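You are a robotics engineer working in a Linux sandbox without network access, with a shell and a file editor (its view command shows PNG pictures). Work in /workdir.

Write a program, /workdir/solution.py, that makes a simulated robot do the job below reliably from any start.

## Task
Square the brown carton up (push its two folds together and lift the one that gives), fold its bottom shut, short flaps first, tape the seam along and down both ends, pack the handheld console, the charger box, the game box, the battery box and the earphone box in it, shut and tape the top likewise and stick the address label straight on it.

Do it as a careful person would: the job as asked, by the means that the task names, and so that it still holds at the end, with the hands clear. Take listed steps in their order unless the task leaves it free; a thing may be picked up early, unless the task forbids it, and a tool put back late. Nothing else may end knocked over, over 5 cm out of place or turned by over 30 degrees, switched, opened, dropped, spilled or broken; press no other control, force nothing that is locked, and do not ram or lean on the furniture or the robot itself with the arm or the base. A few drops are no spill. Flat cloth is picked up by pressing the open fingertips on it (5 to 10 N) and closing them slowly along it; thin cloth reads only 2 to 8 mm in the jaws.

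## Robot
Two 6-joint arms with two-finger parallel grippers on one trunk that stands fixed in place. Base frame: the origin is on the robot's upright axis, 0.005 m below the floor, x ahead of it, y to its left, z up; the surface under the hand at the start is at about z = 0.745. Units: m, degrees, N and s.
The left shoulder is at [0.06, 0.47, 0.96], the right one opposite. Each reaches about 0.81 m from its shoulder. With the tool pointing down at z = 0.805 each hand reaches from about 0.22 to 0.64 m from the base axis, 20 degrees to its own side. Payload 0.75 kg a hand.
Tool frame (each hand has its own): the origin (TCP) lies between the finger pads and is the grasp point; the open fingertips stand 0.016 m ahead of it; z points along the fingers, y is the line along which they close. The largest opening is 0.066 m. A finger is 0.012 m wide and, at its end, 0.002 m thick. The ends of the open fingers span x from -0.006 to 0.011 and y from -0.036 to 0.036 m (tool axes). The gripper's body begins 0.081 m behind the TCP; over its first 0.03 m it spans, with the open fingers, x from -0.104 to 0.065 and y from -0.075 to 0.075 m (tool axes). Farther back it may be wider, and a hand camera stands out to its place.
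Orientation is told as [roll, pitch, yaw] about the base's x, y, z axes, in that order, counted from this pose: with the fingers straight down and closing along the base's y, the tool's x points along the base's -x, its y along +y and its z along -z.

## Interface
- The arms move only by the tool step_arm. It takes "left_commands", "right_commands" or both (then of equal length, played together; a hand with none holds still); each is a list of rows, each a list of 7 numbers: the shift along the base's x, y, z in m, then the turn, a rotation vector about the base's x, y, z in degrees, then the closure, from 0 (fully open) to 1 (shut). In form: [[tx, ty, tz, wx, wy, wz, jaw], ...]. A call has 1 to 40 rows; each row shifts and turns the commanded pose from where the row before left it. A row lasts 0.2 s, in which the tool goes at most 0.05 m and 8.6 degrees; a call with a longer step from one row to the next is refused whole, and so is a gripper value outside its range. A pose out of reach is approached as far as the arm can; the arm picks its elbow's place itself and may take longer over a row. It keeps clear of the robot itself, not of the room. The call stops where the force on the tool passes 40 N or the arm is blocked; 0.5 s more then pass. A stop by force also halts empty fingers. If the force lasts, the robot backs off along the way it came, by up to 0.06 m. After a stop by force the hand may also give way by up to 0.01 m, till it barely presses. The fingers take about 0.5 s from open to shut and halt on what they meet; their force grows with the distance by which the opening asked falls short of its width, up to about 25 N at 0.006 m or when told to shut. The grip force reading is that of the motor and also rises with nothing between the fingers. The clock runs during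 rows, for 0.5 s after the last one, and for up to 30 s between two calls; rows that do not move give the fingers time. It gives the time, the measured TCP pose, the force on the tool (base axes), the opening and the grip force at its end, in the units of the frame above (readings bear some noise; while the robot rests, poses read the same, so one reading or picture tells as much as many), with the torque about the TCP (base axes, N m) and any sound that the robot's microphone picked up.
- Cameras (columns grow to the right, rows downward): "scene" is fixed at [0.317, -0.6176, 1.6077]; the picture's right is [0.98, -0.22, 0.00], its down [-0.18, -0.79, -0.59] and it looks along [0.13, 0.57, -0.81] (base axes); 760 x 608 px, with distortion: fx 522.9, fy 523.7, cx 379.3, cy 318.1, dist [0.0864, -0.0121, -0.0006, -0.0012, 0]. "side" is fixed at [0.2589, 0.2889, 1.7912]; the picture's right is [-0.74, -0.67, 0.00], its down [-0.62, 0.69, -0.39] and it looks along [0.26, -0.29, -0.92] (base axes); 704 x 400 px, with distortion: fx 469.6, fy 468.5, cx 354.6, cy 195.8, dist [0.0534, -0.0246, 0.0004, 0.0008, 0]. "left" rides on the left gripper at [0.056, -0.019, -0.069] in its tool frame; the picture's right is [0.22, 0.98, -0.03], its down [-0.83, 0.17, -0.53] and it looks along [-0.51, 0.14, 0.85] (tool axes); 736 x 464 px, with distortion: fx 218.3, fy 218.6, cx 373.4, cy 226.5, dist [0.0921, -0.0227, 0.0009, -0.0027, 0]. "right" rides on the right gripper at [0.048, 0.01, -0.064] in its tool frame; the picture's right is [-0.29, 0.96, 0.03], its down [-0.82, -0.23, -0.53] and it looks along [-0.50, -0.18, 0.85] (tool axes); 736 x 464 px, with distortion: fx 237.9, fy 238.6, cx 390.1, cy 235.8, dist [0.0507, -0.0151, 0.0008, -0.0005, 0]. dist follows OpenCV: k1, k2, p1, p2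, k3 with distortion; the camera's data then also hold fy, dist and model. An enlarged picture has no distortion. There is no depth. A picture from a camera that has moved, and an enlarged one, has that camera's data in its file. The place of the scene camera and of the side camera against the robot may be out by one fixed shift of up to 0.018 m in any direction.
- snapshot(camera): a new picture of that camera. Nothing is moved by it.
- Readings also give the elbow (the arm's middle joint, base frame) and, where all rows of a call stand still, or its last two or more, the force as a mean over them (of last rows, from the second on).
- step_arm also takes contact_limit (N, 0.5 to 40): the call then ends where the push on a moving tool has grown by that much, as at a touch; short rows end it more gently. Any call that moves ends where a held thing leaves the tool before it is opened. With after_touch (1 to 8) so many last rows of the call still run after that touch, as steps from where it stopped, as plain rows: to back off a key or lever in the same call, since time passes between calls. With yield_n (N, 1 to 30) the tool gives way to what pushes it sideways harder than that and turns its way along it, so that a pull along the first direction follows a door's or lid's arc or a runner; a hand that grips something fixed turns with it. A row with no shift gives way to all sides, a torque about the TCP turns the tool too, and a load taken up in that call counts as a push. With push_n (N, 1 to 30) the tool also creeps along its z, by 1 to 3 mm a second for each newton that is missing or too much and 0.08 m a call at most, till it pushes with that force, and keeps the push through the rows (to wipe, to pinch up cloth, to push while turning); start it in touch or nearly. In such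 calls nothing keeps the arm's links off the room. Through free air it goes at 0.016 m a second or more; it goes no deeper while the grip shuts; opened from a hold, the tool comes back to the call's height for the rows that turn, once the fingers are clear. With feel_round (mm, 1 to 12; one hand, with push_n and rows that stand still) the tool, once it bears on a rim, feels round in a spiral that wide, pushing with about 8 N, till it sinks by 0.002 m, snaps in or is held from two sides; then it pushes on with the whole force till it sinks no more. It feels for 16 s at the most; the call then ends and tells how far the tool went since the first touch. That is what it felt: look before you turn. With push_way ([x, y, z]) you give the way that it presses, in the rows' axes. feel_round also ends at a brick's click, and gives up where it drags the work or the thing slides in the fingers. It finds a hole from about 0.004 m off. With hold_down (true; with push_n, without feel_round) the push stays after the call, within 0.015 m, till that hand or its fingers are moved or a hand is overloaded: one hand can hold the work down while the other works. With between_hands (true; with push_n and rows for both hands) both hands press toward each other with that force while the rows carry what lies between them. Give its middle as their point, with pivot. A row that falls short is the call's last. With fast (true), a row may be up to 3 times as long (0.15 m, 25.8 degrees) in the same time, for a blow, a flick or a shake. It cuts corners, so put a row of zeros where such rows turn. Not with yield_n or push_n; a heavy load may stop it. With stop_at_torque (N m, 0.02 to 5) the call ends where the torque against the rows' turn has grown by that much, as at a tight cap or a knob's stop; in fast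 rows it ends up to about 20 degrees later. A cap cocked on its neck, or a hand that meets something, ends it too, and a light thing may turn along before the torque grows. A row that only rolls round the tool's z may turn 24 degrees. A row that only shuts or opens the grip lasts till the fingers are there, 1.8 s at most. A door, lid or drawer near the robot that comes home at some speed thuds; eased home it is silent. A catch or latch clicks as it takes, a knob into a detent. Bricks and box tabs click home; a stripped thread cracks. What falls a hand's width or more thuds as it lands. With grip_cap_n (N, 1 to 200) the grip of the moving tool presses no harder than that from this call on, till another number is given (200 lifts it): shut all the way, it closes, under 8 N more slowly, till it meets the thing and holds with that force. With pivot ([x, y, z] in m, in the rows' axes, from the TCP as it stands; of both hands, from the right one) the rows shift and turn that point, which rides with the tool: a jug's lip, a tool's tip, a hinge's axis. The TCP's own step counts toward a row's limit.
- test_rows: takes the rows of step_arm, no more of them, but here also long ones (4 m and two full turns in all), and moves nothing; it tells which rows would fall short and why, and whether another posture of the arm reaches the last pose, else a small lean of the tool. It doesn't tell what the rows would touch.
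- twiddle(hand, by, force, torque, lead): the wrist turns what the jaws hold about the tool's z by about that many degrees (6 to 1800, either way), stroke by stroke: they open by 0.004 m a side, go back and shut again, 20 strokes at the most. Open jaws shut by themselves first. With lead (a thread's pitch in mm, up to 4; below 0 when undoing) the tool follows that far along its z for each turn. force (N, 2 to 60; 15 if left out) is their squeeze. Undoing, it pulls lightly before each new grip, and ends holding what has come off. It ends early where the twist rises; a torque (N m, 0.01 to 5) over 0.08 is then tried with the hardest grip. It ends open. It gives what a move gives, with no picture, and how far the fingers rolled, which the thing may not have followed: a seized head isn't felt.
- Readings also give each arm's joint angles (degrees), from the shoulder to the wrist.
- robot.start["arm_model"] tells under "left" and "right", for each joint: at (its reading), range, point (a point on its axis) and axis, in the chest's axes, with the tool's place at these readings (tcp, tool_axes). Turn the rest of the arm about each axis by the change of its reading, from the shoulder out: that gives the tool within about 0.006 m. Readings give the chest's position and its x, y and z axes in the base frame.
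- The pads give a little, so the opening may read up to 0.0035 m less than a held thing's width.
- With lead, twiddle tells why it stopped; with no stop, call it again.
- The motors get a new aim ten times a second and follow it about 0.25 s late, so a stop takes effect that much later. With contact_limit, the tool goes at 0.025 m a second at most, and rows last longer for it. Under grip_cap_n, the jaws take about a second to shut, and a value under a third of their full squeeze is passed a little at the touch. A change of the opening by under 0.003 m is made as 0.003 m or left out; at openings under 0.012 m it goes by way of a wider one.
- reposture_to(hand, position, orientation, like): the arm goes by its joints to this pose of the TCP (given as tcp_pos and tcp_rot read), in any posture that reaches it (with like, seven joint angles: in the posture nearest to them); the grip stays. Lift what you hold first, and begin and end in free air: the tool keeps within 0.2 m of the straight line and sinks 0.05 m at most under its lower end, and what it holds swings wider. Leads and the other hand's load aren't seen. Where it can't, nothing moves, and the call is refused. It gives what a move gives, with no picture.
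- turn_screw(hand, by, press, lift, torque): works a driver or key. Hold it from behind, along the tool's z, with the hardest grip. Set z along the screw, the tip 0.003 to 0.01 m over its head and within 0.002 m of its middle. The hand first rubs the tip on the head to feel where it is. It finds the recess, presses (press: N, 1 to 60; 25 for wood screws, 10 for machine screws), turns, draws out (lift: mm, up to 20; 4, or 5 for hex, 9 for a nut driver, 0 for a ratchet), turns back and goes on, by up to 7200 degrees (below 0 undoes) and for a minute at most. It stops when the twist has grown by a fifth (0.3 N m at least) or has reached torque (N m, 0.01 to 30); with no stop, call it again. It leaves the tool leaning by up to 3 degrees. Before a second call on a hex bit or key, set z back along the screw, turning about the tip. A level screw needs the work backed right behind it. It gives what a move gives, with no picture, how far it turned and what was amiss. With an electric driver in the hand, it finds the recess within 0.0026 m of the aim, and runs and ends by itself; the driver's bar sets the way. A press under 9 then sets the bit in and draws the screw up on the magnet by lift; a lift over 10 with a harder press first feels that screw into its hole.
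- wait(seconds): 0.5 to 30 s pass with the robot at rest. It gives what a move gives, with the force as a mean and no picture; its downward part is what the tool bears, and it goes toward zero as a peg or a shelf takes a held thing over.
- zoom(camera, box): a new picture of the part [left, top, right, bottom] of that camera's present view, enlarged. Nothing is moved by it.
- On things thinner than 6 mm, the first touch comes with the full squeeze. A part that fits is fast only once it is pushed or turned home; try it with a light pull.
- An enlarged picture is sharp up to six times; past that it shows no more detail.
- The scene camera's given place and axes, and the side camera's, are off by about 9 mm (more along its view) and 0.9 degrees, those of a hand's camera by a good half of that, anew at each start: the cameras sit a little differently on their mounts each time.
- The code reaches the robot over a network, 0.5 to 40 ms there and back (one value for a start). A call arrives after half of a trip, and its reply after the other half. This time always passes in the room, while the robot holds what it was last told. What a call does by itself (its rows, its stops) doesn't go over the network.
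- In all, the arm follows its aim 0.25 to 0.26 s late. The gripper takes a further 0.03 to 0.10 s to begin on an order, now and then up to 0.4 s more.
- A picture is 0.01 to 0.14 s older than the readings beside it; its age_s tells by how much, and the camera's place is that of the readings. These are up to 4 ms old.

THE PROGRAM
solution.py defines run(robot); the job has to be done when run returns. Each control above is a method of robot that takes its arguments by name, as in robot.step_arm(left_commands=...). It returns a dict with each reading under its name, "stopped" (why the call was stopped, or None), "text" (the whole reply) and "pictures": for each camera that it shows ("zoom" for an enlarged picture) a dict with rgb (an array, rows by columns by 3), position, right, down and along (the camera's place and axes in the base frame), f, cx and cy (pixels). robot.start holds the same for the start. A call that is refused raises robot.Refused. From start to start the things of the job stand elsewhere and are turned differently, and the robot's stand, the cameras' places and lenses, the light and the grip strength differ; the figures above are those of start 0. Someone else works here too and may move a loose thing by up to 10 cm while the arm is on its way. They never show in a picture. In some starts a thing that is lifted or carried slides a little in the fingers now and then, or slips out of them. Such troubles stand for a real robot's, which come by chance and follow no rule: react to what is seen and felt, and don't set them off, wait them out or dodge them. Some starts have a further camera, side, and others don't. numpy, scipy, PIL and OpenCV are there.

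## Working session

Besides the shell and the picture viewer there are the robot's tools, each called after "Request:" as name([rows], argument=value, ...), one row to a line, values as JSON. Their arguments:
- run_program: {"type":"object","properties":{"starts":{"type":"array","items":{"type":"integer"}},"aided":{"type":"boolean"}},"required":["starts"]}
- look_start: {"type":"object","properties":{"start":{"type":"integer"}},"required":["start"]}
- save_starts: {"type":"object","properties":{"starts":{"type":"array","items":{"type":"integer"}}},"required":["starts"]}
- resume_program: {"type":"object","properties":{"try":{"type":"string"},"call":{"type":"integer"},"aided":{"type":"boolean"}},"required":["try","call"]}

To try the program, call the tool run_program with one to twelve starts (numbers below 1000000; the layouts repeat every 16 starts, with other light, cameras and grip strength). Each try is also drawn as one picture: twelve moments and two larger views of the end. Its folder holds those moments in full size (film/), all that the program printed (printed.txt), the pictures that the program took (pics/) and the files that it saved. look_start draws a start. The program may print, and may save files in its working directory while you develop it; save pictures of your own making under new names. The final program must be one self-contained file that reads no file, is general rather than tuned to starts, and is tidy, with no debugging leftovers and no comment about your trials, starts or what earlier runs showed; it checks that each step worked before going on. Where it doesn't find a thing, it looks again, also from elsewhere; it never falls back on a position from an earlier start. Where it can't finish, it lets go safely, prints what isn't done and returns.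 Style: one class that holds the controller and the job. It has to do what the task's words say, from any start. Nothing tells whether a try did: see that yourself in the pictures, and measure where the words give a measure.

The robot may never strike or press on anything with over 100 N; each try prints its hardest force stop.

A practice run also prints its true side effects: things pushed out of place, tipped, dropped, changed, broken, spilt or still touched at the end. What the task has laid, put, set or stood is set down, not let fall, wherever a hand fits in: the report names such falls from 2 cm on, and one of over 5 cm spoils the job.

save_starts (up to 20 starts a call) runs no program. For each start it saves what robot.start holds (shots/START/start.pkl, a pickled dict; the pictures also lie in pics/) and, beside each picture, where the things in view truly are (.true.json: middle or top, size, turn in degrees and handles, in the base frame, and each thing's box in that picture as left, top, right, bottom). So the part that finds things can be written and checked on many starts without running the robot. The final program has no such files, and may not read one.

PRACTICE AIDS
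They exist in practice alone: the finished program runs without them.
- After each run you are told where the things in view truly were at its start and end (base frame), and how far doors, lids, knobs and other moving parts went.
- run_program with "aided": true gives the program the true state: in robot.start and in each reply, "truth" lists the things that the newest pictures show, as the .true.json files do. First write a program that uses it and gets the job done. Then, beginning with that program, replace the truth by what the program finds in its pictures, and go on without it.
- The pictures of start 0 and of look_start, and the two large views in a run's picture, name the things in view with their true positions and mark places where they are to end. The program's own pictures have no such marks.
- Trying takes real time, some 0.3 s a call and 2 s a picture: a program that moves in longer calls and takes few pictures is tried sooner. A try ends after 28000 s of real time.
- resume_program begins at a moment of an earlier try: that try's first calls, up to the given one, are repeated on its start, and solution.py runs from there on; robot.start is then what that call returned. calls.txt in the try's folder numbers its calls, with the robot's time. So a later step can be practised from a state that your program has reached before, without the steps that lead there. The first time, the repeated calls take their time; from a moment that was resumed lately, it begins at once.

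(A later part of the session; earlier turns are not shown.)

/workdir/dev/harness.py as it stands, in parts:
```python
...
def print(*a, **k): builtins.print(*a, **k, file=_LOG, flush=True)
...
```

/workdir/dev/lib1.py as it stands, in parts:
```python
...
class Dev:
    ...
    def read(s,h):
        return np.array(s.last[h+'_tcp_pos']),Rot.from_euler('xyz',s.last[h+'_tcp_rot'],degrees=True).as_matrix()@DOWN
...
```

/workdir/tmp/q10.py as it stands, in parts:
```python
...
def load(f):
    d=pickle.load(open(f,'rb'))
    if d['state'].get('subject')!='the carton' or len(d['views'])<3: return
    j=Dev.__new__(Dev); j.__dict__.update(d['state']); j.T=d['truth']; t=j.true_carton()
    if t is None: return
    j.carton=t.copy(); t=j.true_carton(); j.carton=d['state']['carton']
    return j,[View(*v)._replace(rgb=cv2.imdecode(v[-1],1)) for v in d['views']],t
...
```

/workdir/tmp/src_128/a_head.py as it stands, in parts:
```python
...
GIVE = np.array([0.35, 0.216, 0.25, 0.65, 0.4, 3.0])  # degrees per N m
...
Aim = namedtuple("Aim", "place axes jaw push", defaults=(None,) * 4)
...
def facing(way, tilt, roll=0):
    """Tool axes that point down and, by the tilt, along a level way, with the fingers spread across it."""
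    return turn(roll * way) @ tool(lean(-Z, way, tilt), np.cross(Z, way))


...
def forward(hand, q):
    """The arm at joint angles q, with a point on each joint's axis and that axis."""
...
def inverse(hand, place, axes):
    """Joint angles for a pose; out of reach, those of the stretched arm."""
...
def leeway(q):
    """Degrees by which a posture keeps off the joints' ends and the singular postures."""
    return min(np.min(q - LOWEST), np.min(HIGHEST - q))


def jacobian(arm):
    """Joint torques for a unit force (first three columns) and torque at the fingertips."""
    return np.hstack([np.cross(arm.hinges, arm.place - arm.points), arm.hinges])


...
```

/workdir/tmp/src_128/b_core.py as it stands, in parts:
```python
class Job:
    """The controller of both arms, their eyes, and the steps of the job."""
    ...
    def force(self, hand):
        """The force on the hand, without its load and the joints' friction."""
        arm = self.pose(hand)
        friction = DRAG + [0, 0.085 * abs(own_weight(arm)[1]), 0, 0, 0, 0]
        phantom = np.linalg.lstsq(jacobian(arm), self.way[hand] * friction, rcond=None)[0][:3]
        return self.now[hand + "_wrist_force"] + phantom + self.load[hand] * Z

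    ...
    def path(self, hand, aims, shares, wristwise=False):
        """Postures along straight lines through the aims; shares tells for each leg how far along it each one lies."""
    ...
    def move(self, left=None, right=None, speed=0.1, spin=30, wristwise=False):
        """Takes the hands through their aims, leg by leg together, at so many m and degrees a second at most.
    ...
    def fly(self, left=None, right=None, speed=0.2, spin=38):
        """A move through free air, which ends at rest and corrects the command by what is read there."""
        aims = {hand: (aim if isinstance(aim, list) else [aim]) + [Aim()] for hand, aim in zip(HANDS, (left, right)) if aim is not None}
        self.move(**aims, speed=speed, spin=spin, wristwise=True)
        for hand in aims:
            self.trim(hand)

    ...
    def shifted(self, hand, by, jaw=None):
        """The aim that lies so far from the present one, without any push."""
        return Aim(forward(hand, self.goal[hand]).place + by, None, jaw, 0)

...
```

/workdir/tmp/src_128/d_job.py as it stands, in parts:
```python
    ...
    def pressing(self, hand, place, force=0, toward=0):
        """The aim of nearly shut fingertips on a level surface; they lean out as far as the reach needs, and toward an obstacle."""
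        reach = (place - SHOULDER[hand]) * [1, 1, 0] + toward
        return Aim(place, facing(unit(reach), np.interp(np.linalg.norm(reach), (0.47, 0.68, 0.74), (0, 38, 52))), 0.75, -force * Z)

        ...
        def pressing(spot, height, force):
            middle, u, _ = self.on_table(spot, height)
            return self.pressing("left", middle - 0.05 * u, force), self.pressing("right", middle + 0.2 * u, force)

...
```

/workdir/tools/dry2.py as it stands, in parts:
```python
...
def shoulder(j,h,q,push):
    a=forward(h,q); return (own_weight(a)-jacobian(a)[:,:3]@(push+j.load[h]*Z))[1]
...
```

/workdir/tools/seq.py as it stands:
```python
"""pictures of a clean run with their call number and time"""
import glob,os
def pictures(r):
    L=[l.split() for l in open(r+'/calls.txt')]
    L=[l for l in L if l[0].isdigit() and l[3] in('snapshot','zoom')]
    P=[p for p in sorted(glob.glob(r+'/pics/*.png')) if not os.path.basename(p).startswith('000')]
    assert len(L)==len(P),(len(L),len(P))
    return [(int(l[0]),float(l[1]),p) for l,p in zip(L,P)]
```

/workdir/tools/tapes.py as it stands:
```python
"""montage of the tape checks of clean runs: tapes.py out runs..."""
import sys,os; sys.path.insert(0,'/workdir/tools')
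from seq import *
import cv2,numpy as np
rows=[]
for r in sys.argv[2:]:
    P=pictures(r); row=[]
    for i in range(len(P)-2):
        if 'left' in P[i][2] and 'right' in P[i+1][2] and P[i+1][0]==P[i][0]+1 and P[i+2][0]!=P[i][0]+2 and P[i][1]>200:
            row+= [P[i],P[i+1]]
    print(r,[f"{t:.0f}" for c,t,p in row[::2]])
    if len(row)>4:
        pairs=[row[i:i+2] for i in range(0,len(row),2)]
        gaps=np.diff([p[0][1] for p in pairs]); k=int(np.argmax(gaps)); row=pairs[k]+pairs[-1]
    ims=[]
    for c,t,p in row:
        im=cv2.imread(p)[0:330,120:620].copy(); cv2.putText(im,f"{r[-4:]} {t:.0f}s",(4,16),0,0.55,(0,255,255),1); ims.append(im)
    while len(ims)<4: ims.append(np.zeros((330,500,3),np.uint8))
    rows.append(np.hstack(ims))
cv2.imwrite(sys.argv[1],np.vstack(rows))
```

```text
truly, parts that move: brown carton back bottom flap turns from 90 (shut) to 0 (open) degrees: 0 at the start, -2.9 to 90.3 on the way, 90 at the end; brown carton right bottom flap turns from 90 (shut) to 0 (open) degrees: -0 at the start, -0 to 140.9 on the way, 89.8 at the end; brown carton back wall turns from 90 (shut) to 0 (open) degrees: 178 at the start, 45 to 178 on the way, 90.5 at the end; brown carton front bottom flap turns from 90 (shut) to 0 (open) degrees: 0 at the start, 0 to 90.3 on the way, 90 at the end; brown carton left bottom flap turns from 90 (shut) to 0 (open) degrees: 0 at the start, 0 to 140.9 on the way, 89.7 at the end; brown carton left wall turns from 90 (shut) to 0 (open) degrees: 2 at the start, 2 to 90 on the way, 89.5 at the end; brown carton back top flap turns from 90 (shut) to 0 (open) degrees: 0 at the start, -102.6 to 90.3 on the way, 90.3 at the end; brown carton right top flap turns from 90 (shut) to 0 (open) degrees: -0 at the start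, -0 to 141.2 on the way, 90 at the end
The carton is packed, taped and labelled.
```

```bash
cd /workdir
R=(runs/129_*) && python3 tools/tapes.py tmp/t129a.png ${R[@]:0:6} && python3 tools/tapes.py tmp/t129b.png ${R[@]:6:6} && python3 - <<'E'
import cv2,numpy as np
a,b=(cv2.imread(f'/workdir/tmp/t129{k}.png') for k in 'ab')
cv2.imwrite('/workdir/tmp/t129.png',cv2.resize(np.hstack([a,b]),None,fx=.5,fy=.5,interpolation=cv2.INTER_AREA))
E
cat > tools/rhythm.py <<'E'
"""compact rhythm of a clean run: moves between pictures"""
import sys; sys.path.insert(0,'/workdir/tools')
from seq import *
for r in sys.argv[1:]:
    o=[]; last=0
    for c,t,p in pictures(r):
        n=os.path.basename(p).split('_')[1][0]
        if c-last>1: o.append(f' {t:.0f}:{c-last-1}')
        o.append(n if n in 'lr' else ''); last=c
    print(r,''.join(o))
E
python3 tools/rhythm.py runs/129_start640004 runs/129_start800004 runs/129_start640012 runs/128_start480012
```

```text
runs/129_start640003 ['445', '952']
runs/129_start640004 ['366', '915']
runs/129_start640005 ['378', '843']
runs/129_start640007 ['391', '884']
runs/129_start640010 ['393', '903']
runs/129_start640012 ['370', '880']
runs/129_start640013 ['367', '875']
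runs/129_start640014 ['385', '880']
runs/129_start800004 ['368', '864']
runs/129_start800007 ['474', '1004']
runs/129_start800013 ['349', '841']
runs/129_start800014 ['389', '888']
runs/129_start640004  5:2lr 8:1lr 11:1lr 13:1lr 17:1lr 22:1lr 24:1lr 27:1lr 31:1lr 34:1lr 37:1lr 40:1lr 50:2 70:1r 73:1r 76:1l 77:1lrll 83:1lr 94:3lr 123:11lr 153:7lr 172:8lr 208:8lr 229:4lr 250:5lr 257:1r 264:1r 282:7lr 361:29lr 366:1lr 382:4lr 405:6lr 425:8lr 450:5lr 456:1l 458:1l 462:1l 477:9lr 480:1l 482:1l 484:1l 488:1l 498:5l 510:5lr 513:1l 515:1l 517:1l 521:1l 531:5l 542:5lr 545:1l 547:1l 549:1l 555:1l 568:5l 581:5lr 584:1l 586:1l 588:1l 600:3lr 603:1l 605:1l 607:1l 618:3lr 621:1l 623:1l 625:1l 628:1l 639:5l 650:5lr 654:1l 656:1l 657:1l 670:3lr 673:1l 675:1l 677:1l 680:1l 690:5l 702:5lr 705:1l 707:1l 708:1l 746:8lr 768:4lr 790:5lr 797:1r 806:1r 825:7lr 910:34lr 915:1lr 930:4lr 935:1r 940:1r 965:8l 1026:23lr 1029:1l 1032:1r
runs/129_start800004  5:2lr 8:1lr 11:1lr 13:1lr 17:1lr 22:1lr 24:1lr 27:1lr 31:1lr 34:1lr 37:1lr 40:1lr 50:2 71:1r 74:1r 76:1l 78:1lrll 84:1lr 95:3lr 124:11lr 154:7lr 174:8lr 210:8lr 231:4lr 253:5lr 260:1r 266:1r 285:7lr 363:29lr 368:1lr 384:4lr 406:6lr 426:8lr 452:5lr 458:1l 460:1l 464:1l 473:5l 485:5lr 488:1l 490:1l 492:1l 496:1l 506:5l 518:5lr 521:1l 523:1l 525:1l 531:1l 545:5l 557:5lr 560:1l 562:1l 564:1l 577:3lr 580:1l 582:1l 584:1l 587:1l 598:5l 610:5lr 613:1l 615:1l 616:1l 629:3lr 632:1l 634:1l 636:1l 639:1l 649:5l 660:5lr 664:1l 666:1l 667:1l 705:8lr 726:4lr 748:5lr 755:1r 762:1r 781:7lr 859:29lr 864:1lr 879:4lr 884:1r 889:1r 914:8l 974:23lr 976:1l 979:1r
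runs/129_start640012  5:2lr 8:1lr 12:1lr 14:1lr 18:1lr 22:1lr 25:1lr 28:1lr 32:1lr 35:1lr 38:1lr 41:1lr 52:2 72:1r 74:1r 77:1l 79:1lrll 84:1lr 96:3lr 125:11lr 156:7lr 176:8lr 212:8lr 234:4lr 255:5lr 261:1r 267:1r 286:7lr 365:29lr 370:1lr 386:4lr 409:6lr 429:8lr 455:5lr 462:1l 463:1l 468:1l 481:5l 493:5lr 496:1l 498:1l 500:1l 507:1l 522:5l 533:5lr 536:1l 539:1l 540:1l 544:1l 555:5l 567:5lr 570:1l 572:1l 574:1l 578:1l 590:5l 601:5lr 604:1l 607:1l 608:1l 627:9lr 630:1l 632:1l 634:1l 645:3lr 648:1l 650:1l 652:1l 655:1l 666:5l 677:5lr 680:1l 682:1l 684:1l 721:8lr 743:4lr 766:5lr 771:1r 778:1r 796:7lr 876:29lr 880:1lr 896:4lr 900:1r 904:1r 928:8l 990:23lr 992:1l 994:1r
runs/128_start480012  5:2lr 8:1lr 11:1lr 14:1lr 17:1lr 22:1lr 25:1lr 27:1lr 31:1lr 34:1lr 37:1lr 41:1lr 51:2 73:1r 76:1r 78:1l 80:1lrll 85:1lr 97:3lr 107:3lr 137:11lr 167:7lr 187:8lr 223:8lr 245:4lr 266:5lr 272:1r 278:1r 297:7lr 376:29lr 381:1lr 398:4lr 420:6lr 440:8lr 466:5lr 472:1l 474:1l 481:1l 494:5l 505:5lr 508:1l 511:1l 512:1l 520:1l 534:5l 546:5lr 549:1l 551:1l 553:1l 556:1l 567:5l 579:5lr 582:1l 585:1l 586:1l 590:1l 602:5l 614:5lr 617:1l 619:1l 621:1l 632:3lr 635:1l 637:1l 639:1l 642:1l 653:5l 664:5lr 667:1l 669:1l 671:1l 709:8lr 731:4lr 754:5lr 759:1r 765:1r 784:7lr 864:29lr 869:1lr 884:4lr 887:1r 891:1r 916:8l 976:23lr 978:1l 980:1r
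```

View /workdir/tmp/t129.png

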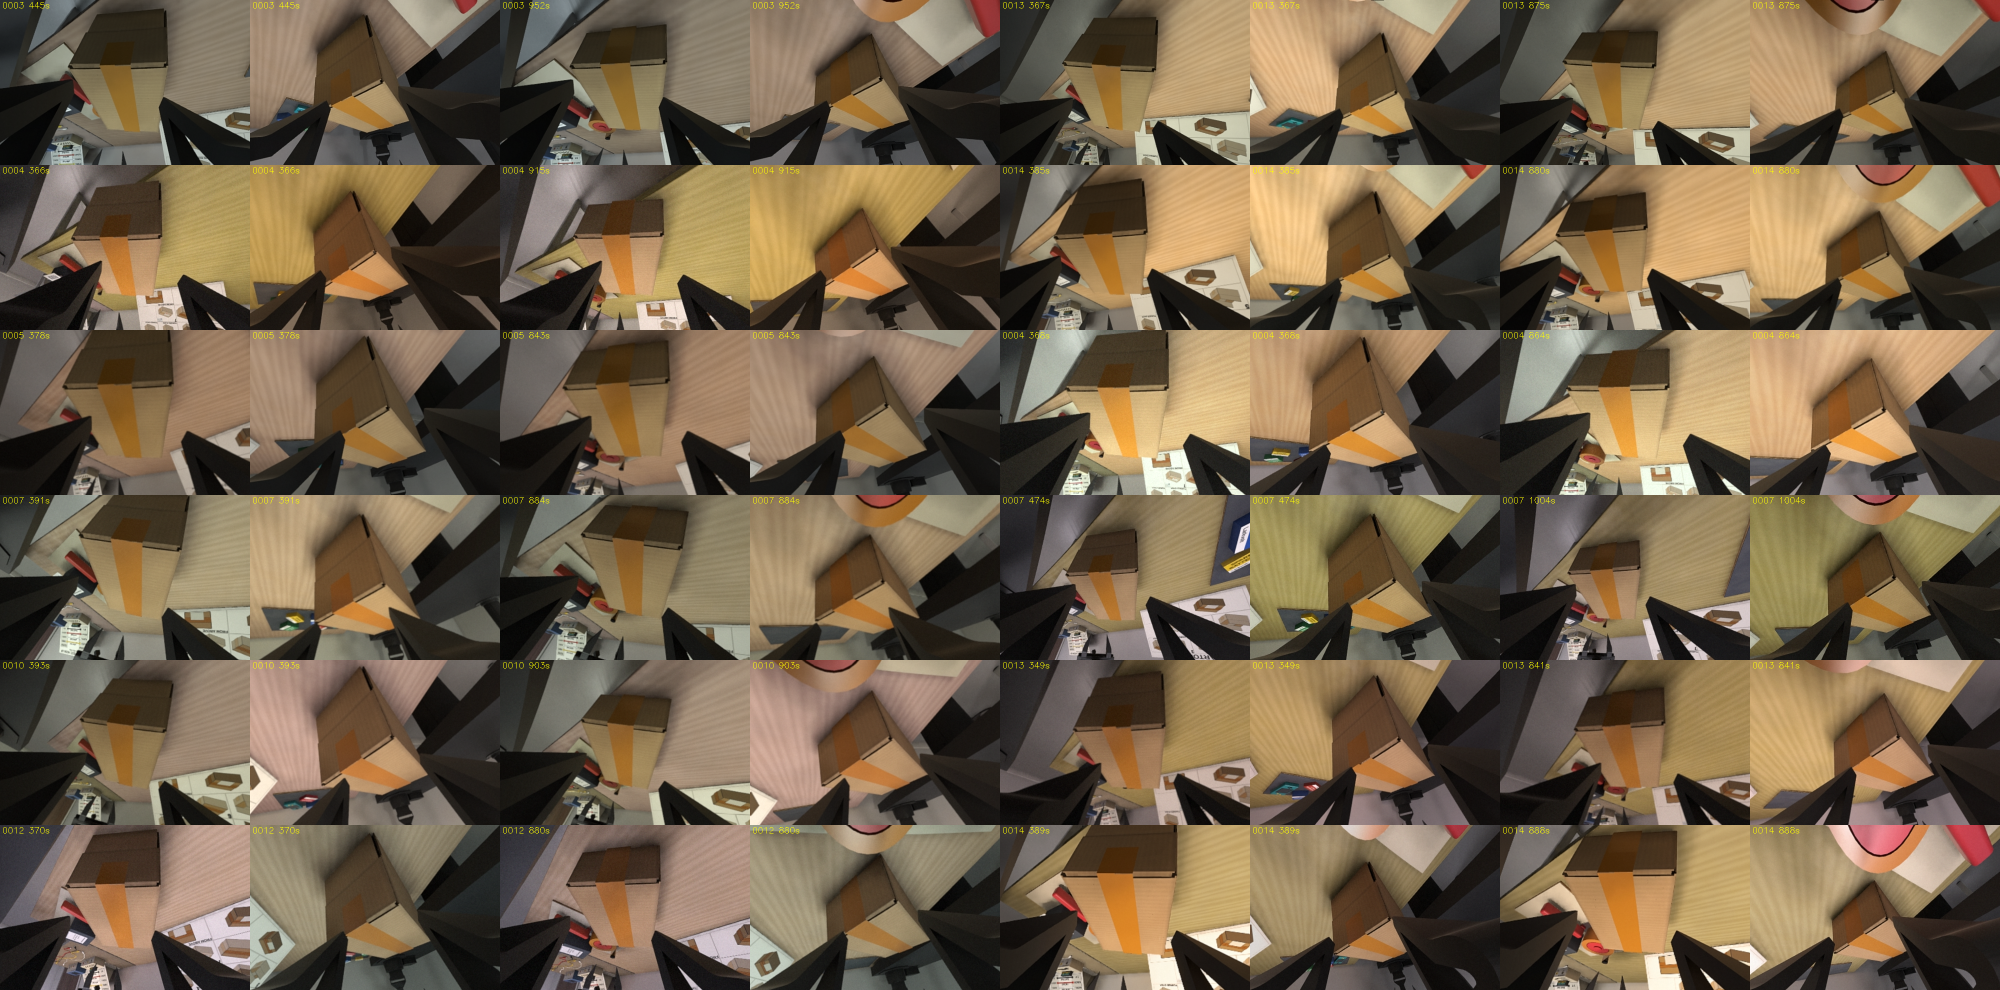

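```bash
cd /workdir && cat tmp/probe.py; awk '$2>606 && $2<646 && $4!="zoom" && $4!="snapshot"{printf "%s:%s ", $1,$2}' runs/129_start640012/calls.txt; echo; echo; for r in 129_start640004:824:912 129_start800004:780:861; do IFS=: read d a b <<< "$r"; awk -v a=$a -v b=$b '$2>a && $2<b && $4!="zoom" && $4!="snapshot"{printf "%s:%.1f ", $1,$2-p} {p=$2}' runs/$d/calls.txt; echo; done
```

```text
import numpy as np
def run(robot):
    s = robot.start
    print('\n'.join(l for l in s['text'].split('\n') if not l.startswith(('right', 'chest')))); print(s['stopped'])
    r = robot.snapshot(camera='left')
    for t in r.get('truth') or []:
        if 'console' in t['name']: print(t['name'], {k: np.round(v, 3).tolist() for k, v in t.items() if k in ('centre', 'yaw', 'tilt', 'size')})
346:606.5 348:608.3 352:611.4 353:614.2 354:616.1 355:617.7 356:619.2 357:620.8 358:622.3 359:623.6 360:626.8 365:630.1 367:632.3 369:634.1 373:636.8 374:641.9 375:644.8 

488:1.9 493:3.1 494:2.3 495:2.1 496:1.5 497:3.2 498:6.3 499:1.3 500:1.2 501:1.9 502:1.8 503:1.3 504:4.1 505:1.9 506:5.3 507:5.0 508:1.3 509:1.2 510:2.7 511:1.3 512:2.5 513:1.1 514:1.7 515:1.5 516:6.6 517:5.9 518:1.1 519:1.5 520:1.5 521:1.5 522:1.5 523:1.7 524:1.5 525:1.6 526:4.9 
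450:1.9 455:3.3 456:2.3 457:2.2 458:1.6 459:3.3 460:6.1 461:1.3 462:1.1 463:2.0 464:1.7 465:1.3 466:4.1 467:2.0 468:5.3 469:4.9 470:1.1 471:1.2 472:2.1 473:1.3 474:2.5 475:1.1 476:1.9 477:1.5 478:6.7 479:5.9 480:0.8 481:1.5 482:3.1 483:4.9 
```

```bash
cd /workdir && cat > tmp/probe2.py <<'E'
import numpy as np
def run(robot):
    s = robot.start
    print('\n'.join(l[:300] for l in s['text'].split('\n') if not l.startswith(('chest',)) and 'elbow' not in l and 'moment' not in l))
    T = {}
    for c in ('left', 'right', 'scene'):
        for t in robot.snapshot(camera=c).get('truth') or []: T[t['name']] = t
    for n, t in T.items():
        if 'earphone' in n or 'gun' in n or 'board' in n: print(n, {k: np.round(v, 3).tolist() for k, v in t.items() if k in ('centre', 'yaw', 'tilt', 'size')})
E
cp tmp/probe2.py solution.py
```

```text
(no output)
```

Request:
resume_program(try="129_start640012", call=353, aided=true)

```text
start 640012: the program ran to its end; ended at 614 s after 3 calls; force stops 1, the hardest at 59 N; side effects: pk earphones is still touched; picture: runs/130_start640012/film.png
truly, at the start (base frame, m): brown carton middle [0.41, 0.162, 0.746], turned -71.0 degrees; handheld console middle [0.452, 0.543, 0.762], turned -89.0 degrees; brown carton inside top [0.368, 0.148, 0.822], turned -71.0 degrees; charger box middle [0.362, 0.587, 0.768], turned -131.0 degrees; game box middle [0.354, 0.485, 0.76], turned 161.0 degrees; battery box middle [0.258, 0.606, 0.761], turned -165.0 degrees; earphone box middle [0.245, 0.484, 0.764], turned 23.0 degrees; address label middle [0.408, -0.341, 0.827], turned -72.0 degrees; brown carton back bottom flap middle [0.376, -0.008, 0.755], turned to 0.0 degrees (shut 90.0, open 0.0);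 brown carton front bottom flap middle [0.326, 0.133, 0.746], turned to 0.0 degrees (shut 90.0, open 0.0); brown carton right bottom flap middle [0.391, -0.04, 0.748], turned to -0.0 degrees (shut 90.0, open 0.0); brown carton left bottom flap middle [0.318, 0.168, 0.752], turned to 0.0 degrees (shut 90.0, open 0.0); brown carton back wall middle [0.46, 0.021, 0.755], turned to 178.0 degrees (shut 90.0, open 0.0); brown carton right wall middle [0.471, -0.012, 0.748], turned to 2.0 degrees (shut 90.0, open 0.0); brown carton left wall middle [0.399, 0.196, 0.752], turned to 2.0 degrees (shut 90.0, open 0.0); brown carton back top flap middle [0.543, 0.05, 0.755], turned to 0.0 degrees (shut 90.0, open 0.0)
truly, at the end (base frame, m): brown carton middle [0.51, 0.046, 0.796], turned -93.0 degrees; handheld console middle [0.439, 0.118, 0.761], turned -3.0 degrees; brown carton inside top [0.434, 0.05, 0.752], turned -93.0 degrees; charger box middle [0.402, 0.044, 0.764], turned -3.0 degrees; game box middle [0.464, -0.025, 0.76], turned 175.0 degrees; battery box middle [0.475, 0.043, 0.757], turned 177.0 degrees; earphone box middle [0.246, 0.484, 0.764], turned 23.0 degrees; address label middle [0.408, -0.341, 0.827], turned -72.0 degrees; black job board middle [0.35, 0.531, 0.748], turned 93.0 degrees; brown carton right top flap middle [0.428, -0.062, 0.881], turned to -0.0 degrees (shut 90.0, open 0.0); brown carton back top flap middle [0.323, 0.055, 0.865], turned to -62.2 degrees (shut 90.0, open 0.0); brown carton right wall middle [0.427, -0.062, 0.796], turned to 89.4 degrees (shut 90.0, open 0.0); red tape gun middle [0.438, -0.206, 0.781], turned 6.0 degrees; label feeder middle [0.432, -0.333, 0.789], turned -72.0 degrees; brown carton back wall middle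 [0.357, 0.053, 0.796], turned to 90.6 degrees (shut 90.0, open 0.0); cream job board middle [0.451, -0.265, 0.748], turned -72.0 degrees
truly, parts that move: brown carton back bottom flap turns from 90 (shut) to 0 (open) degrees: 0 at the start, -2.7 to 90.3 on the way, 90.2 at the end; brown carton front bottom flap turns from 90 (shut) to 0 (open) degrees: 0 at the start, 0 to 90.3 on the way, 90.2 at the end; brown carton right bottom flap turns from 90 (shut) to 0 (open) degrees: -0 at the start, -0 to 141.1 on the way, 89.9 at the end; brown carton left bottom flap turns from 90 (shut) to 0 (open) degrees: 0 at the start, 0 to 141.5 on the way, 89.9 at the end; brown carton back wall turns from 90 (shut) to 0 (open) degrees: 178 at the start, 45 to 178 on the way, 90.6 at the end; brown carton right wall turns from 90 (shut) to 0 (open) degrees: 2 at the start, 2 to 135 on the way, 89.4 at the end; brown carton left wall turns from 90 (shut) to 0 (open) degrees: 2 at the start, 2 to 89.7 on the way, 89.4 at the end; brown carton back top flap turns from 90 (shut) to 0 (open) degrees: 0 at the start, -105.3 to 2 on the way, -62.2 at the end
time: 614.2
left_tcp_pos: [0.2383, 0.4868, 0.7912]
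left_tcp_rot: [-0.2, 2.3, 3.0]
left_wrist_force: [1.2, -2.3, 14.6]
left_width: 0.0164
left_finger_force: 0.2
left_joint angles: [-5.5, -0.7, 0.0, 154.8, 0.1, 28.2, -2.7]
right_tcp_pos: [0.3264, -0.1701, 1.0709]
right_tcp_rot: [5.9, -8.2, 66.7]
right_wrist_force: [0.0, 1.3, 0.7]
right_width: 0.066
right_finger_force: 0.2
right_joint angles: [44.1, 4.3, 0.0, 83.2, 8.6, 87.2, -23.1]
left joints allow a turn about the tool's z of: [70.0, -50.0]
stops so far: 1, the hardest at 59 N
stopped in row 12 (left hand): the force on the tool passed its limit at 59 N (the readings are from after the stop); the commanded pose is now the measured one
earphone box {'centre': [0.246, 0.484, 0.764], 'size': [0.05, 0.05, 0.025], 'yaw': 23.0, 'tilt': 0}
black job board {'centre': [0.35, 0.531, 0.748], 'size': [0.24, 0.34, 0.008], 'yaw': 93.0, 'tilt': 0}
red tape gun {'centre': [0.438, -0.206, 0.781], 'size': [0.307, 0.125, 0.058], 'yaw': 6.0, 'tilt': 0}
cream job board {'centre': [0.451, -0.265, 0.748], 'size': [0.24, 0.34, 0.008], 'yaw': -72.0, 'tilt': 0}
```

```bash
cd /workdir && cp tmp/solution_128.py solution.py && ls runs/130_start640012/pics | tail -8 && grep -nE "^(BENCH|HULL|RANGE|LIMIT|HAND|TIP|SAG|GIVE|STICTION|DRAG|[A-Z, ]*UPPER)" -A1 src/a_head.py | cut -c1-220 && grep -n "def leeway" -A4 src/a_head.py | cut -c1-200; for r in 129_start640012 128_start480012 127_start320012; do python3 - <<E
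import json,numpy as np
j=json.load(open('runs/$r/pics/000_left.json')); print('$r',{k:j[k] for k in j if k in('position','along')})
E
done; python3 - <<'E'
import cv2,glob,numpy as np
P=sorted(glob.glob('/workdir/runs/130_start640012/pics/*.png'))[-3:]
ims=[cv2.imread(p) for p in P]+[cv2.imread(sorted(glob.glob('/workdir/runs/130_start640012/film/*.png'))[-1])]
ims=[cv2.resize(i,(640,440)) for i in ims]
cv2.imwrite('/workdir/tmp/v130.png',np.vstack([np.hstack(ims[:2]),np.hstack(ims[2:])]))
import json; print(open(P[0][:-3]+'json').read()[:400])
E
```

```text
398_left.json
398_left.png
399_right.json
399_right.png
400_scene.json
400_scene.png
18:HANDS = ("left", "right")
19-SIDE = {"left": 1, "right": -1}
--
23:UPPER_ARM, FOREARM, HAND, TIP = np.array([0.0595, 0, 0.3]), 0.3, 0.2157, 0.016
24-MIRROR = {"left": np.array([-1, 1, 1, -1, 1, -1]), "right": np.ones(6)}
--
27:GIVE = np.array([0.35, 0.216, 0.25, 0.65, 0.4, 3.0])  # degrees per N m
28:SAG = np.array([0, 0.21, 0.11, 0.48, 0.25, 0])  # degrees per N m of the arm's own weight
29:STICTION = np.array([0.15, 0.6, 0.42, 0.16, 0.22, 0.2])  # degrees
30:DRAG = np.array([0.15, 0.8, 1.05, 0.04, 0.17, 0.01])  # N m of friction in the force reading
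31-PLAY = np.array([1.5, 0.3, 0.3, 3, 3, 3])  # degrees by which a joint may be off its reading
--
33:HULL = np.array([(x, side * y, -back) for side in (-1, 1)  # the corners of the open hand, in the tool's axes
34-                 for x, y, back in ((0, 0.036, 0), (0.02, 0.062, 0.07), (0.02, 0.076, 0.09), (0.065, 0.02, 0.09), (-0.113, 0.025, 0.11))])
35:BENCH = [(0.205, 0.835), (0.168, 0.92)]  # the robot's bench and the arms' feet on it: no part of a hand may be both nearer and lower
36-
158:def leeway(q):
159-    """Degrees by which a posture keeps off the joints' ends and the singular postures."""
160-    return min(np.min(q - LOWEST), np.min(HIGHEST - q))
161-
162-
129_start640012 {'position': [0.2489, 0.3263, 1.1453], 'along': [0.5118, 0.197, -0.8363]}
128_start480012 {'position': [0.334, 0.4418, 1.104], 'along': [0.647, 0.1047, -0.7553]}
127_start320012 {'position': [0.2549, 0.3519, 1.0759], 'along': [0.5316, 0.0992, -0.8411]}
{"position": [0.1945, 0.4743, 0.8589], "right": [-0.2759, 0.957, 0.0899], "down": [0.836, 0.1926, 0.5138], "along": [0.4744, 0.2169, -0.8532], "f": 254.6, "cx": 368.6, "cy": 225.2, "fy": 254.8, "dist": [0.0348, -0.0156, 0.0001, 0.0008, 0], "model": "radial", "age_s": 0.017}
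```

View /workdir/tmp/v130.png

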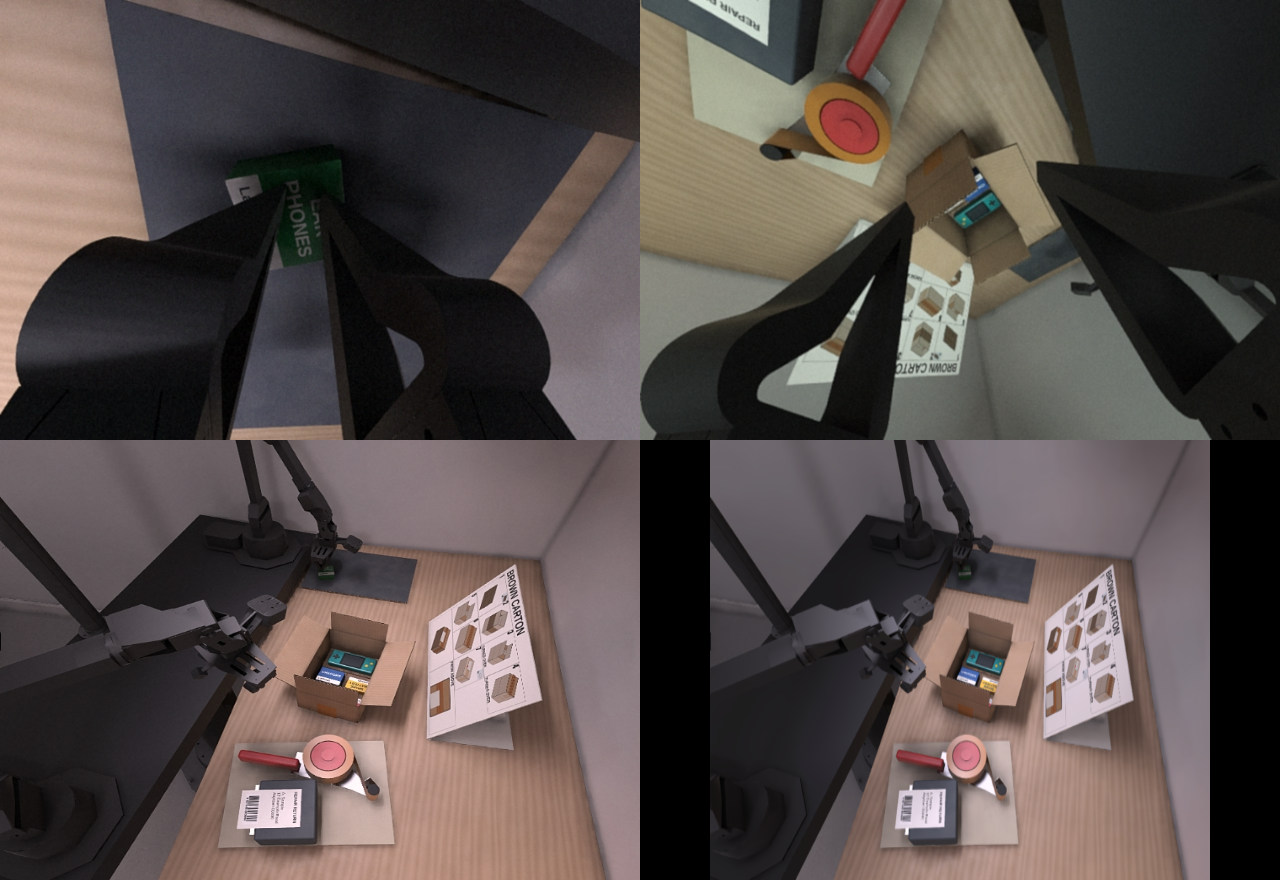

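```bash
cd /workdir && cat > tmp/w1.py <<'E'
import sys; sys.path.insert(0,'/workdir/tmp')
from solution_128 import *
print('rows: reach; columns: lean -40..+10; entries Czx/Czz (wedges when friction > 1/ratio), N/mm, leeway')
for r in (0.15,0.18,0.22,0.26,0.3,0.35,0.4,0.47):
    o=[]
    for l in (-40,-30,-20,-10,0,10):
        p=np.array([0.06+r,0.47,0.775]); q=inverse('left',p,facing(X,l)); J=jacobian(forward('left',q))[:,:3]; C=J.T@np.diag(np.radians(GIVE))@J
        o.append('%.2f %.1f %3d'%(C[0,2]/C[2,2],1e-3/C[2,2],leeway(q)))
    print(r,' | '.join(o))
E
python3 tmp/w1.py
cat > tmp/probe3.py <<'E'

def run(robot):
    s = Job(robot); s.table = 0.744
    def box():
        return [t for t in robot.snapshot(camera='left')['truth'] if 'earphone' in t['name']][0]['centre']
    for tilt in (0, -28):
        b = np.array(box()); top = b + [-0.008, 0, 0.0125]
        s.fly(Aim(top + 0.05 * Z, facing(X, tilt), 0.75, 0))
        s.move(Aim(top + 0.012 * Z), speed=0.05)
        z = 0.012
        while s.force('left')[2] < 7 and z > -0.02:
            z -= 0.001; s.move([Aim(top + z * Z), Aim()], speed=0.05)
        out = []
        try:
            for k in range(1, 9):
                s.move(Aim(top + z * Z + 0.004 * k * X), speed=0.05); f = s.force('left'); out.append((round(f[0]), round(f[2])))
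                if f[2] > 28: break
        except RuntimeError as e: out.append(str(e)[:100])
        s.move(s.shifted('left', 0.05 * Z), speed=0.05)
        print('tilt', tilt, 'z', round(z, 3), out, 'box moved', np.round(box() - b, 3))
E
cat src/a_head.py src/a2_sight.py src/b_core.py src/c_see.py src/d_job.py tmp/probe3.py > solution.py
```

```text
rows: reach; columns: lean -40..+10; entries Czx/Czz (wedges when friction > 1/ratio), N/mm, leeway
0.15 -0.41 4.5  37 | -0.02 6.0  31 | 0.81 7.4  24 | 1.83 7.8  17 | 2.44 6.7  10 | 2.50 5.2   1
0.18 -0.14 3.9  42 | 0.23 4.8  37 | 0.86 5.6  30 | 1.59 5.7  23 | 2.05 5.1  15 | 2.17 4.3   2
0.22 0.11 3.1  38 | 0.41 3.6  45 | 0.86 4.0  38 | 1.33 4.0  30 | 1.67 3.7  18 | 1.80 3.3   4
0.26 0.25 2.5  34 | 0.49 2.8  41 | 0.81 3.0  45 | 1.14 3.0  33 | 1.39 2.8  21 | 1.51 2.5   7
0.3 0.33 2.0  29 | 0.51 2.2  36 | 0.75 2.3  43 | 1.00 2.3  37 | 1.19 2.1  24 | 1.29 2.0  10
0.35 0.36 1.6  22 | 0.50 1.7  29 | 0.67 1.7  36 | 0.85 1.7  42 | 0.99 1.6  29 | 1.08 1.5  15
0.4 0.36 1.2  14 | 0.46 1.3  22 | 0.59 1.3  29 | 0.73 1.3  35 | 0.84 1.2  35 | 0.92 1.2  20
0.47 0.27 0.9 -12 | 0.38 0.9   6 | 0.49 1.0  16 | 0.59 0.9  24 | 0.68 0.9  31 | 0.75 0.9  28
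```

Request:
resume_program(try="129_start640012", call=353, aided=true)

```text
start 640012: the program ran to its end; ended at 659 s after 50 calls; force stops 2, the hardest at 59 N; side effects: none; picture: runs/131_start640012/film.png
truly, at the start (base frame, m): brown carton middle [0.41, 0.162, 0.746], turned -71.0 degrees; handheld console middle [0.452, 0.543, 0.762], turned -89.0 degrees; brown carton inside top [0.368, 0.148, 0.822], turned -71.0 degrees; charger box middle [0.362, 0.587, 0.768], turned -131.0 degrees; game box middle [0.354, 0.485, 0.76], turned 161.0 degrees; battery box middle [0.258, 0.606, 0.761], turned -165.0 degrees; earphone box middle [0.245, 0.484, 0.764], turned 23.0 degrees; address label middle [0.408, -0.341, 0.827], turned -72.0 degrees; brown carton back bottom flap middle [0.376, -0.008, 0.755], turned to 0.0 degrees (shut 90.0, open 0.0); brown carton front bottom flap middle [0.326, 0.133, 0.746], turned to 0.0 degrees (shut 90.0, open 0.0); brown carton right bottom flap middle [0.391, -0.04, 0.748], turned to -0.0 degrees (shut 90.0, open 0.0); brown carton left bottom flap middle [0.318, 0.168, 0.752], turned to 0.0 degrees (shut 90.0, open 0.0); brown carton back wall middle [0.46, 0.021, 0.755], turned to 178.0 degrees (shut 90.0, open 0.0); brown carton right wall middle [0.471, -0.012, 0.748], turned to 2.0 degrees (shut 90.0, open 0.0); brown carton left wall middle [0.399, 0.196, 0.752], turned to 2.0 degrees (shut 90.0, open 0.0); brown carton back top flap middle [0.543, 0.05, 0.755], turned to 0.0 degrees (shut 90.0, open 0.0)
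truly, at the end (base frame, m): brown carton middle [0.51, 0.046, 0.796], turned -93.0 degrees; handheld console middle [0.439, 0.118, 0.761], turned -3.0 degrees; brown carton inside top [0.434, 0.05, 0.752], turned -93.0 degrees; charger box middle [0.402, 0.044, 0.764], turned -3.0 degrees; game box middle [0.464, -0.025, 0.76], turned 175.0 degrees; battery box middle [0.475, 0.043, 0.757], turned 177.0 degrees; earphone box middle [0.276, 0.484, 0.764], turned 23.0 degrees; address label middle [0.408, -0.341, 0.827], turned -72.0 degrees; black job board middle [0.35, 0.531, 0.748], turned 93.0 degrees; brown carton right top flap middle [0.428, -0.062, 0.881], turned to -0.0 degrees (shut 90.0, open 0.0); brown carton back top flap middle [0.323, 0.055, 0.865], turned to -62.2 degrees (shut 90.0, open 0.0); brown carton right wall middle [0.427, -0.062, 0.796], turned to 89.4 degrees (shut 90.0, open 0.0); red tape gun middle [0.438, -0.206, 0.781], turned 6.0 degrees; label feeder middle [0.432, -0.333, 0.789], turned -72.0 degrees; brown carton back wall middle [0.357, 0.053, 0.796], turned to 90.6 degrees (shut 90.0, open 0.0); cream job board middle [0.451, -0.265, 0.748], turned -72.0 degrees
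truly, parts that move: brown carton back bottom flap turns from 90 (shut) to 0 (open) degrees: 0 at the start, 0 to 0 on the way, 0 at the end; brown carton front bottom flap turns from 90 (shut) to 0 (open) degrees: 0 at the start, 0 to 0 on the way, 0 at the end; brown carton right bottom flap turns from 90 (shut) to 0 (open) degrees: -0 at the start, -0 to -0 on the way, -0 at the end; brown carton left bottom flap turns from 90 (shut) to 0 (open) degrees: 0 at the start, 0 to 0 on the way, 0 at the end; brown carton back wall turns from 90 (shut) to 0 (open) degrees: 178 at the start, 90.6 to 178 on the way, 90.6 at the end; brown carton right wall turns from 90 (shut) to 0 (open) degrees: 2 at the start, 2 to 89.4 on the way, 89.4 at the end; brown carton left wall turns from 90 (shut) to 0 (open) degrees: 2 at the start, 2 to 2 on the way, 2 at the end; brown carton back top flap turns from 90 (shut) to 0 (open) degrees: 0 at the start, -62.2 to 0 on the way, -62.2 at the end
tilt 0 z -0.0 [(-7, 14), (-10, 13), (-15, 21), 'the arms were stopped: stopped in row 1 (left hand): the force on the tool passed its limit at 40 N '] box moved [0.003 0.    0.   ]
tilt -28 z -0.004 [(-4, 19), (-9, 12), (-12, 14), (-9, 13), (-9, 11), (-11, 16), (-10, 11), (-9, 12)] box moved [0.027 0.    0.   ]
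```

```bash
cd /workdir && python3 - <<'E'
p='src/d_job.py'; s=open(p).read()
a='''        """The aim of nearly shut fingertips on a level surface; they lean out as far as the reach needs, and toward an obstacle."""'''
b='''        """The aim of nearly shut fingertips on a level surface; they lean out as far as the reach needs, and toward an obstacle.

        Near the shoulder they lean in, lest the folded arm wedge itself as it drags outward."""'''
assert a in s; s=s.replace(a,b)
a='(0.47, 0.68, 0.74), (0, 38, 52)'; assert a in s; s=s.replace(a,'(0.22, 0.47, 0.68, 0.74), (-25, 0, 38, 52)')
open(p,'w').write(s)
E
cp tmp/probe2.py solution.py; python3 tools/rhythm.py runs/129_start800007 runs/129_start640003 | cut -c100-520
```

```text
:1lr 51:2 72:1r 74:1r 77:1l 79:1lrll 85:1lr 96:3lr 126:11lr 156:7lr 176:8lr 213:8lr 251:8lr 290:8lr 311:4lr 332:5lr 338:1r 344:1r 363:9r 370:1r 388:7lr 469:29lr 474:1lr 490:4lr 513:6lr 534:8lr 560:5lr 566:1l 568:1l 573:1l 584:5l 596:5lr 599:1l 601:1l 603:1l 608:1l 618:5l 629:5lr 632:1l 634:1l 636:1l 640:1l 660:11lr 663:1l 665:1l 667:1l 671:1l 680:5l 693:5lr 696:1l 698:1l 700:1l 712:3lr 715:1l 717:1l 719:1l 724:1l 736:
:1lr 52:2 72:1r 75:1r 78:1l 80:1lrll 85:1lr 96:3lr 106:3lr 136:11lr 166:7lr 186:8lr 223:8lr 262:8lr 283:4lr 305:5lr 311:1r 317:1r 336:9r 343:1r 361:7lr 440:29lr 445:1lr 461:4lr 484:6lr 505:8lr 532:5lr 538:1l 540:1l 546:1l 555:5l 567:5lr 571:1l 573:1l 575:1l 580:1l 591:5l 603:5lr 606:1l 608:1l 610:1l 623:3lr 626:1l 629:1l 630:1l 637:1l 649:5l 660:5lr 664:1l 666:1l 668:1l 680:3lr 684:1l 686:1l 688:1l 692:1l 704:5l 716:5
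```

Request:
resume_program(try="129_start640004", call=518, aided=true)

```text
start 640004: the program ran to its end; ended at 894 s after 3 calls; force stops 1, the hardest at 42 N; side effects: pk gun is still touched; pk label feed is still touched; picture: runs/132_start640004/film.png
truly, at the start (base frame, m): brown carton middle [0.49, 0.021, 0.75], turned -118.0 degrees; handheld console middle [0.514, 0.368, 0.766], turned 40.0 degrees; brown carton inside top [0.451, 0.042, 0.827], turned -118.0 degrees; charger box middle [0.584, 0.288, 0.772], turned -168.0 degrees; game box middle [0.631, 0.424, 0.765], turned -134.0 degrees; battery box middle [0.688, 0.3, 0.766], turned 154.0 degrees; earphone box middle [0.731, 0.359, 0.769], turned 10.0 degrees; address label middle [0.354, -0.453, 0.831], turned -106.0 degrees; brown carton back bottom flap middle [0.341, -0.069, 0.759], turned to 0.0 degrees (shut 90.0, open 0.0); brown carton right bottom flap middle [0.327, -0.101, 0.753], turned to -0.0 degrees (shut 90.0, open 0.0); brown carton back wall middle [0.419, -0.111, 0.759], turned to 178.0 degrees (shut 90.0, open 0.0); brown carton right wall middle [0.402, -0.142, 0.753], turned to 2.0 degrees (shut 90.0, open 0.0); brown carton front bottom flap middle [0.412, 0.063, 0.75], turned to 0.0 degrees (shut 90.0, open 0.0); brown carton left bottom flap middle [0.432, 0.092, 0.756], turned to 0.0 degrees (shut 90.0, open 0.0); brown carton back top flap middle [0.497, -0.153, 0.759], turned to 0.0 degrees (shut 90.0, open 0.0); brown carton right top flap middle [0.477, -0.182, 0.753], turned to -0.0 degrees (shut 90.0, open 0.0)
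truly, at the end (base frame, m): brown carton middle [0.442, 0.012, 0.801], turned -38.0 degrees; handheld console middle [0.342, -0.01, 0.765], turned 51.0 degrees; brown carton inside top [0.395, -0.049, 0.756], turned -38.0 degrees; charger box middle [0.38, -0.08, 0.768], turned -128.0 degrees; game box middle [0.469, -0.073, 0.764], turned 48.0 degrees; battery box middle [0.422, -0.021, 0.761], turned -129.0 degrees; earphone box middle [0.419, -0.024, 0.783], turned 51.0 degrees; address label middle [0.355, -0.453, 0.831], turned -106.0 degrees; cream job board middle [0.433, -0.415, 0.752], turned -106.0 degrees; red tape gun middle [0.457, -0.361, 0.793], turned -15.0 degrees; label feeder middle [0.38, -0.46, 0.793], turned -106.0 degrees; brown carton front top flap middle [0.419, -0.018, 0.851], turned to 90.3 degrees (shut 90.0, open 0.0); brown carton left top flap middle [0.338, -0.004, 0.847], turned to 90.0 degrees (shut 90.0, open 0.0); brown carton back top flap middle [0.372, -0.08, 0.851], turned to 90.3 degrees (shut 90.0, open 0.0); brown carton left wall middle [0.307, 0.019, 0.801], turned to 89.6 degrees (shut 90.0, open 0.0); brown carton right top flap middle [0.454, -0.095, 0.847], turned to 90.0 degrees (shut 90.0, open 0.0)
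truly, parts that move: brown carton back bottom flap turns from 90 (shut) to 0 (open) degrees: 0 at the start, -2.9 to 90.3 on the way, 90.1 at the end; brown carton right bottom flap turns from 90 (shut) to 0 (open) degrees: -0 at the start, -0 to 140.8 on the way, 89.8 at the end; brown carton back wall turns from 90 (shut) to 0 (open) degrees: 178 at the start, 45 to 178 on the way, 90.4 at the end; brown carton right wall turns from 90 (shut) to 0 (open) degrees: 2 at the start, 2 to 135 on the way, 89.6 at the end; brown carton front bottom flap turns from 90 (shut) to 0 (open) degrees: 0 at the start, 0 to 90.3 on the way, 90 at the end; brown carton left bottom flap turns from 90 (shut) to 0 (open) degrees: 0 at the start, 0 to 140.6 on the way, 89.7 at the end; brown carton back top flap turns from 90 (shut) to 0 (open) degrees: 0 at the start, -106.1 to 90.3 on the way, 90.3 at the end; brown carton right top flap turns from 90 (shut) to 0 (open) degrees: -0 at the start, -0 to 140.6 on the way, 90 at the end
time: 894.4
left_tcp_pos: [0.3962, 0.0637, 0.9376]
left_tcp_rot: [0.9, 34.6, 75.4]
left_wrist_force: [0.9, -0.2, 0.0]
left_width: 0.04
left_finger_force: 0.1
left_joint angles: [39.0, 27.1, 0.0, 82.0, 36.6, 61.5, 98.7]
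right_tcp_pos: [0.4113, -0.3596, 0.8026]
right_tcp_rot: [2.6, 42.1, 169.7]
right_wrist_force: [-3.5, 0.2, 6.6]
right_width: 0.0219
right_finger_force: 20.9
right_joint angles: [32.9, 17.8, 0.0, 139.6, -105.6, 30.7, -36.3]
right joints allow a turn about the tool's z of: [210.0, -140.0]
stops so far: 1, the hardest at 42 N
stopped in row 1 (right hand): the force on the tool passed its limit at 42 N (the readings are from after the stop); the commanded pose is now the measured one
earphone box {'centre': [0.419, -0.024, 0.783], 'size': [0.049, 0.049, 0.025], 'yaw': 51.0, 'tilt': 0}
cream job board {'centre': [0.433, -0.415, 0.752], 'size': [0.24, 0.34, 0.008], 'yaw': -106.0, 'tilt': 0}
red tape gun {'centre': [0.457, -0.361, 0.793], 'size': [0.307, 0.125, 0.058], 'yaw': -15.0, 'tilt': 4}
```

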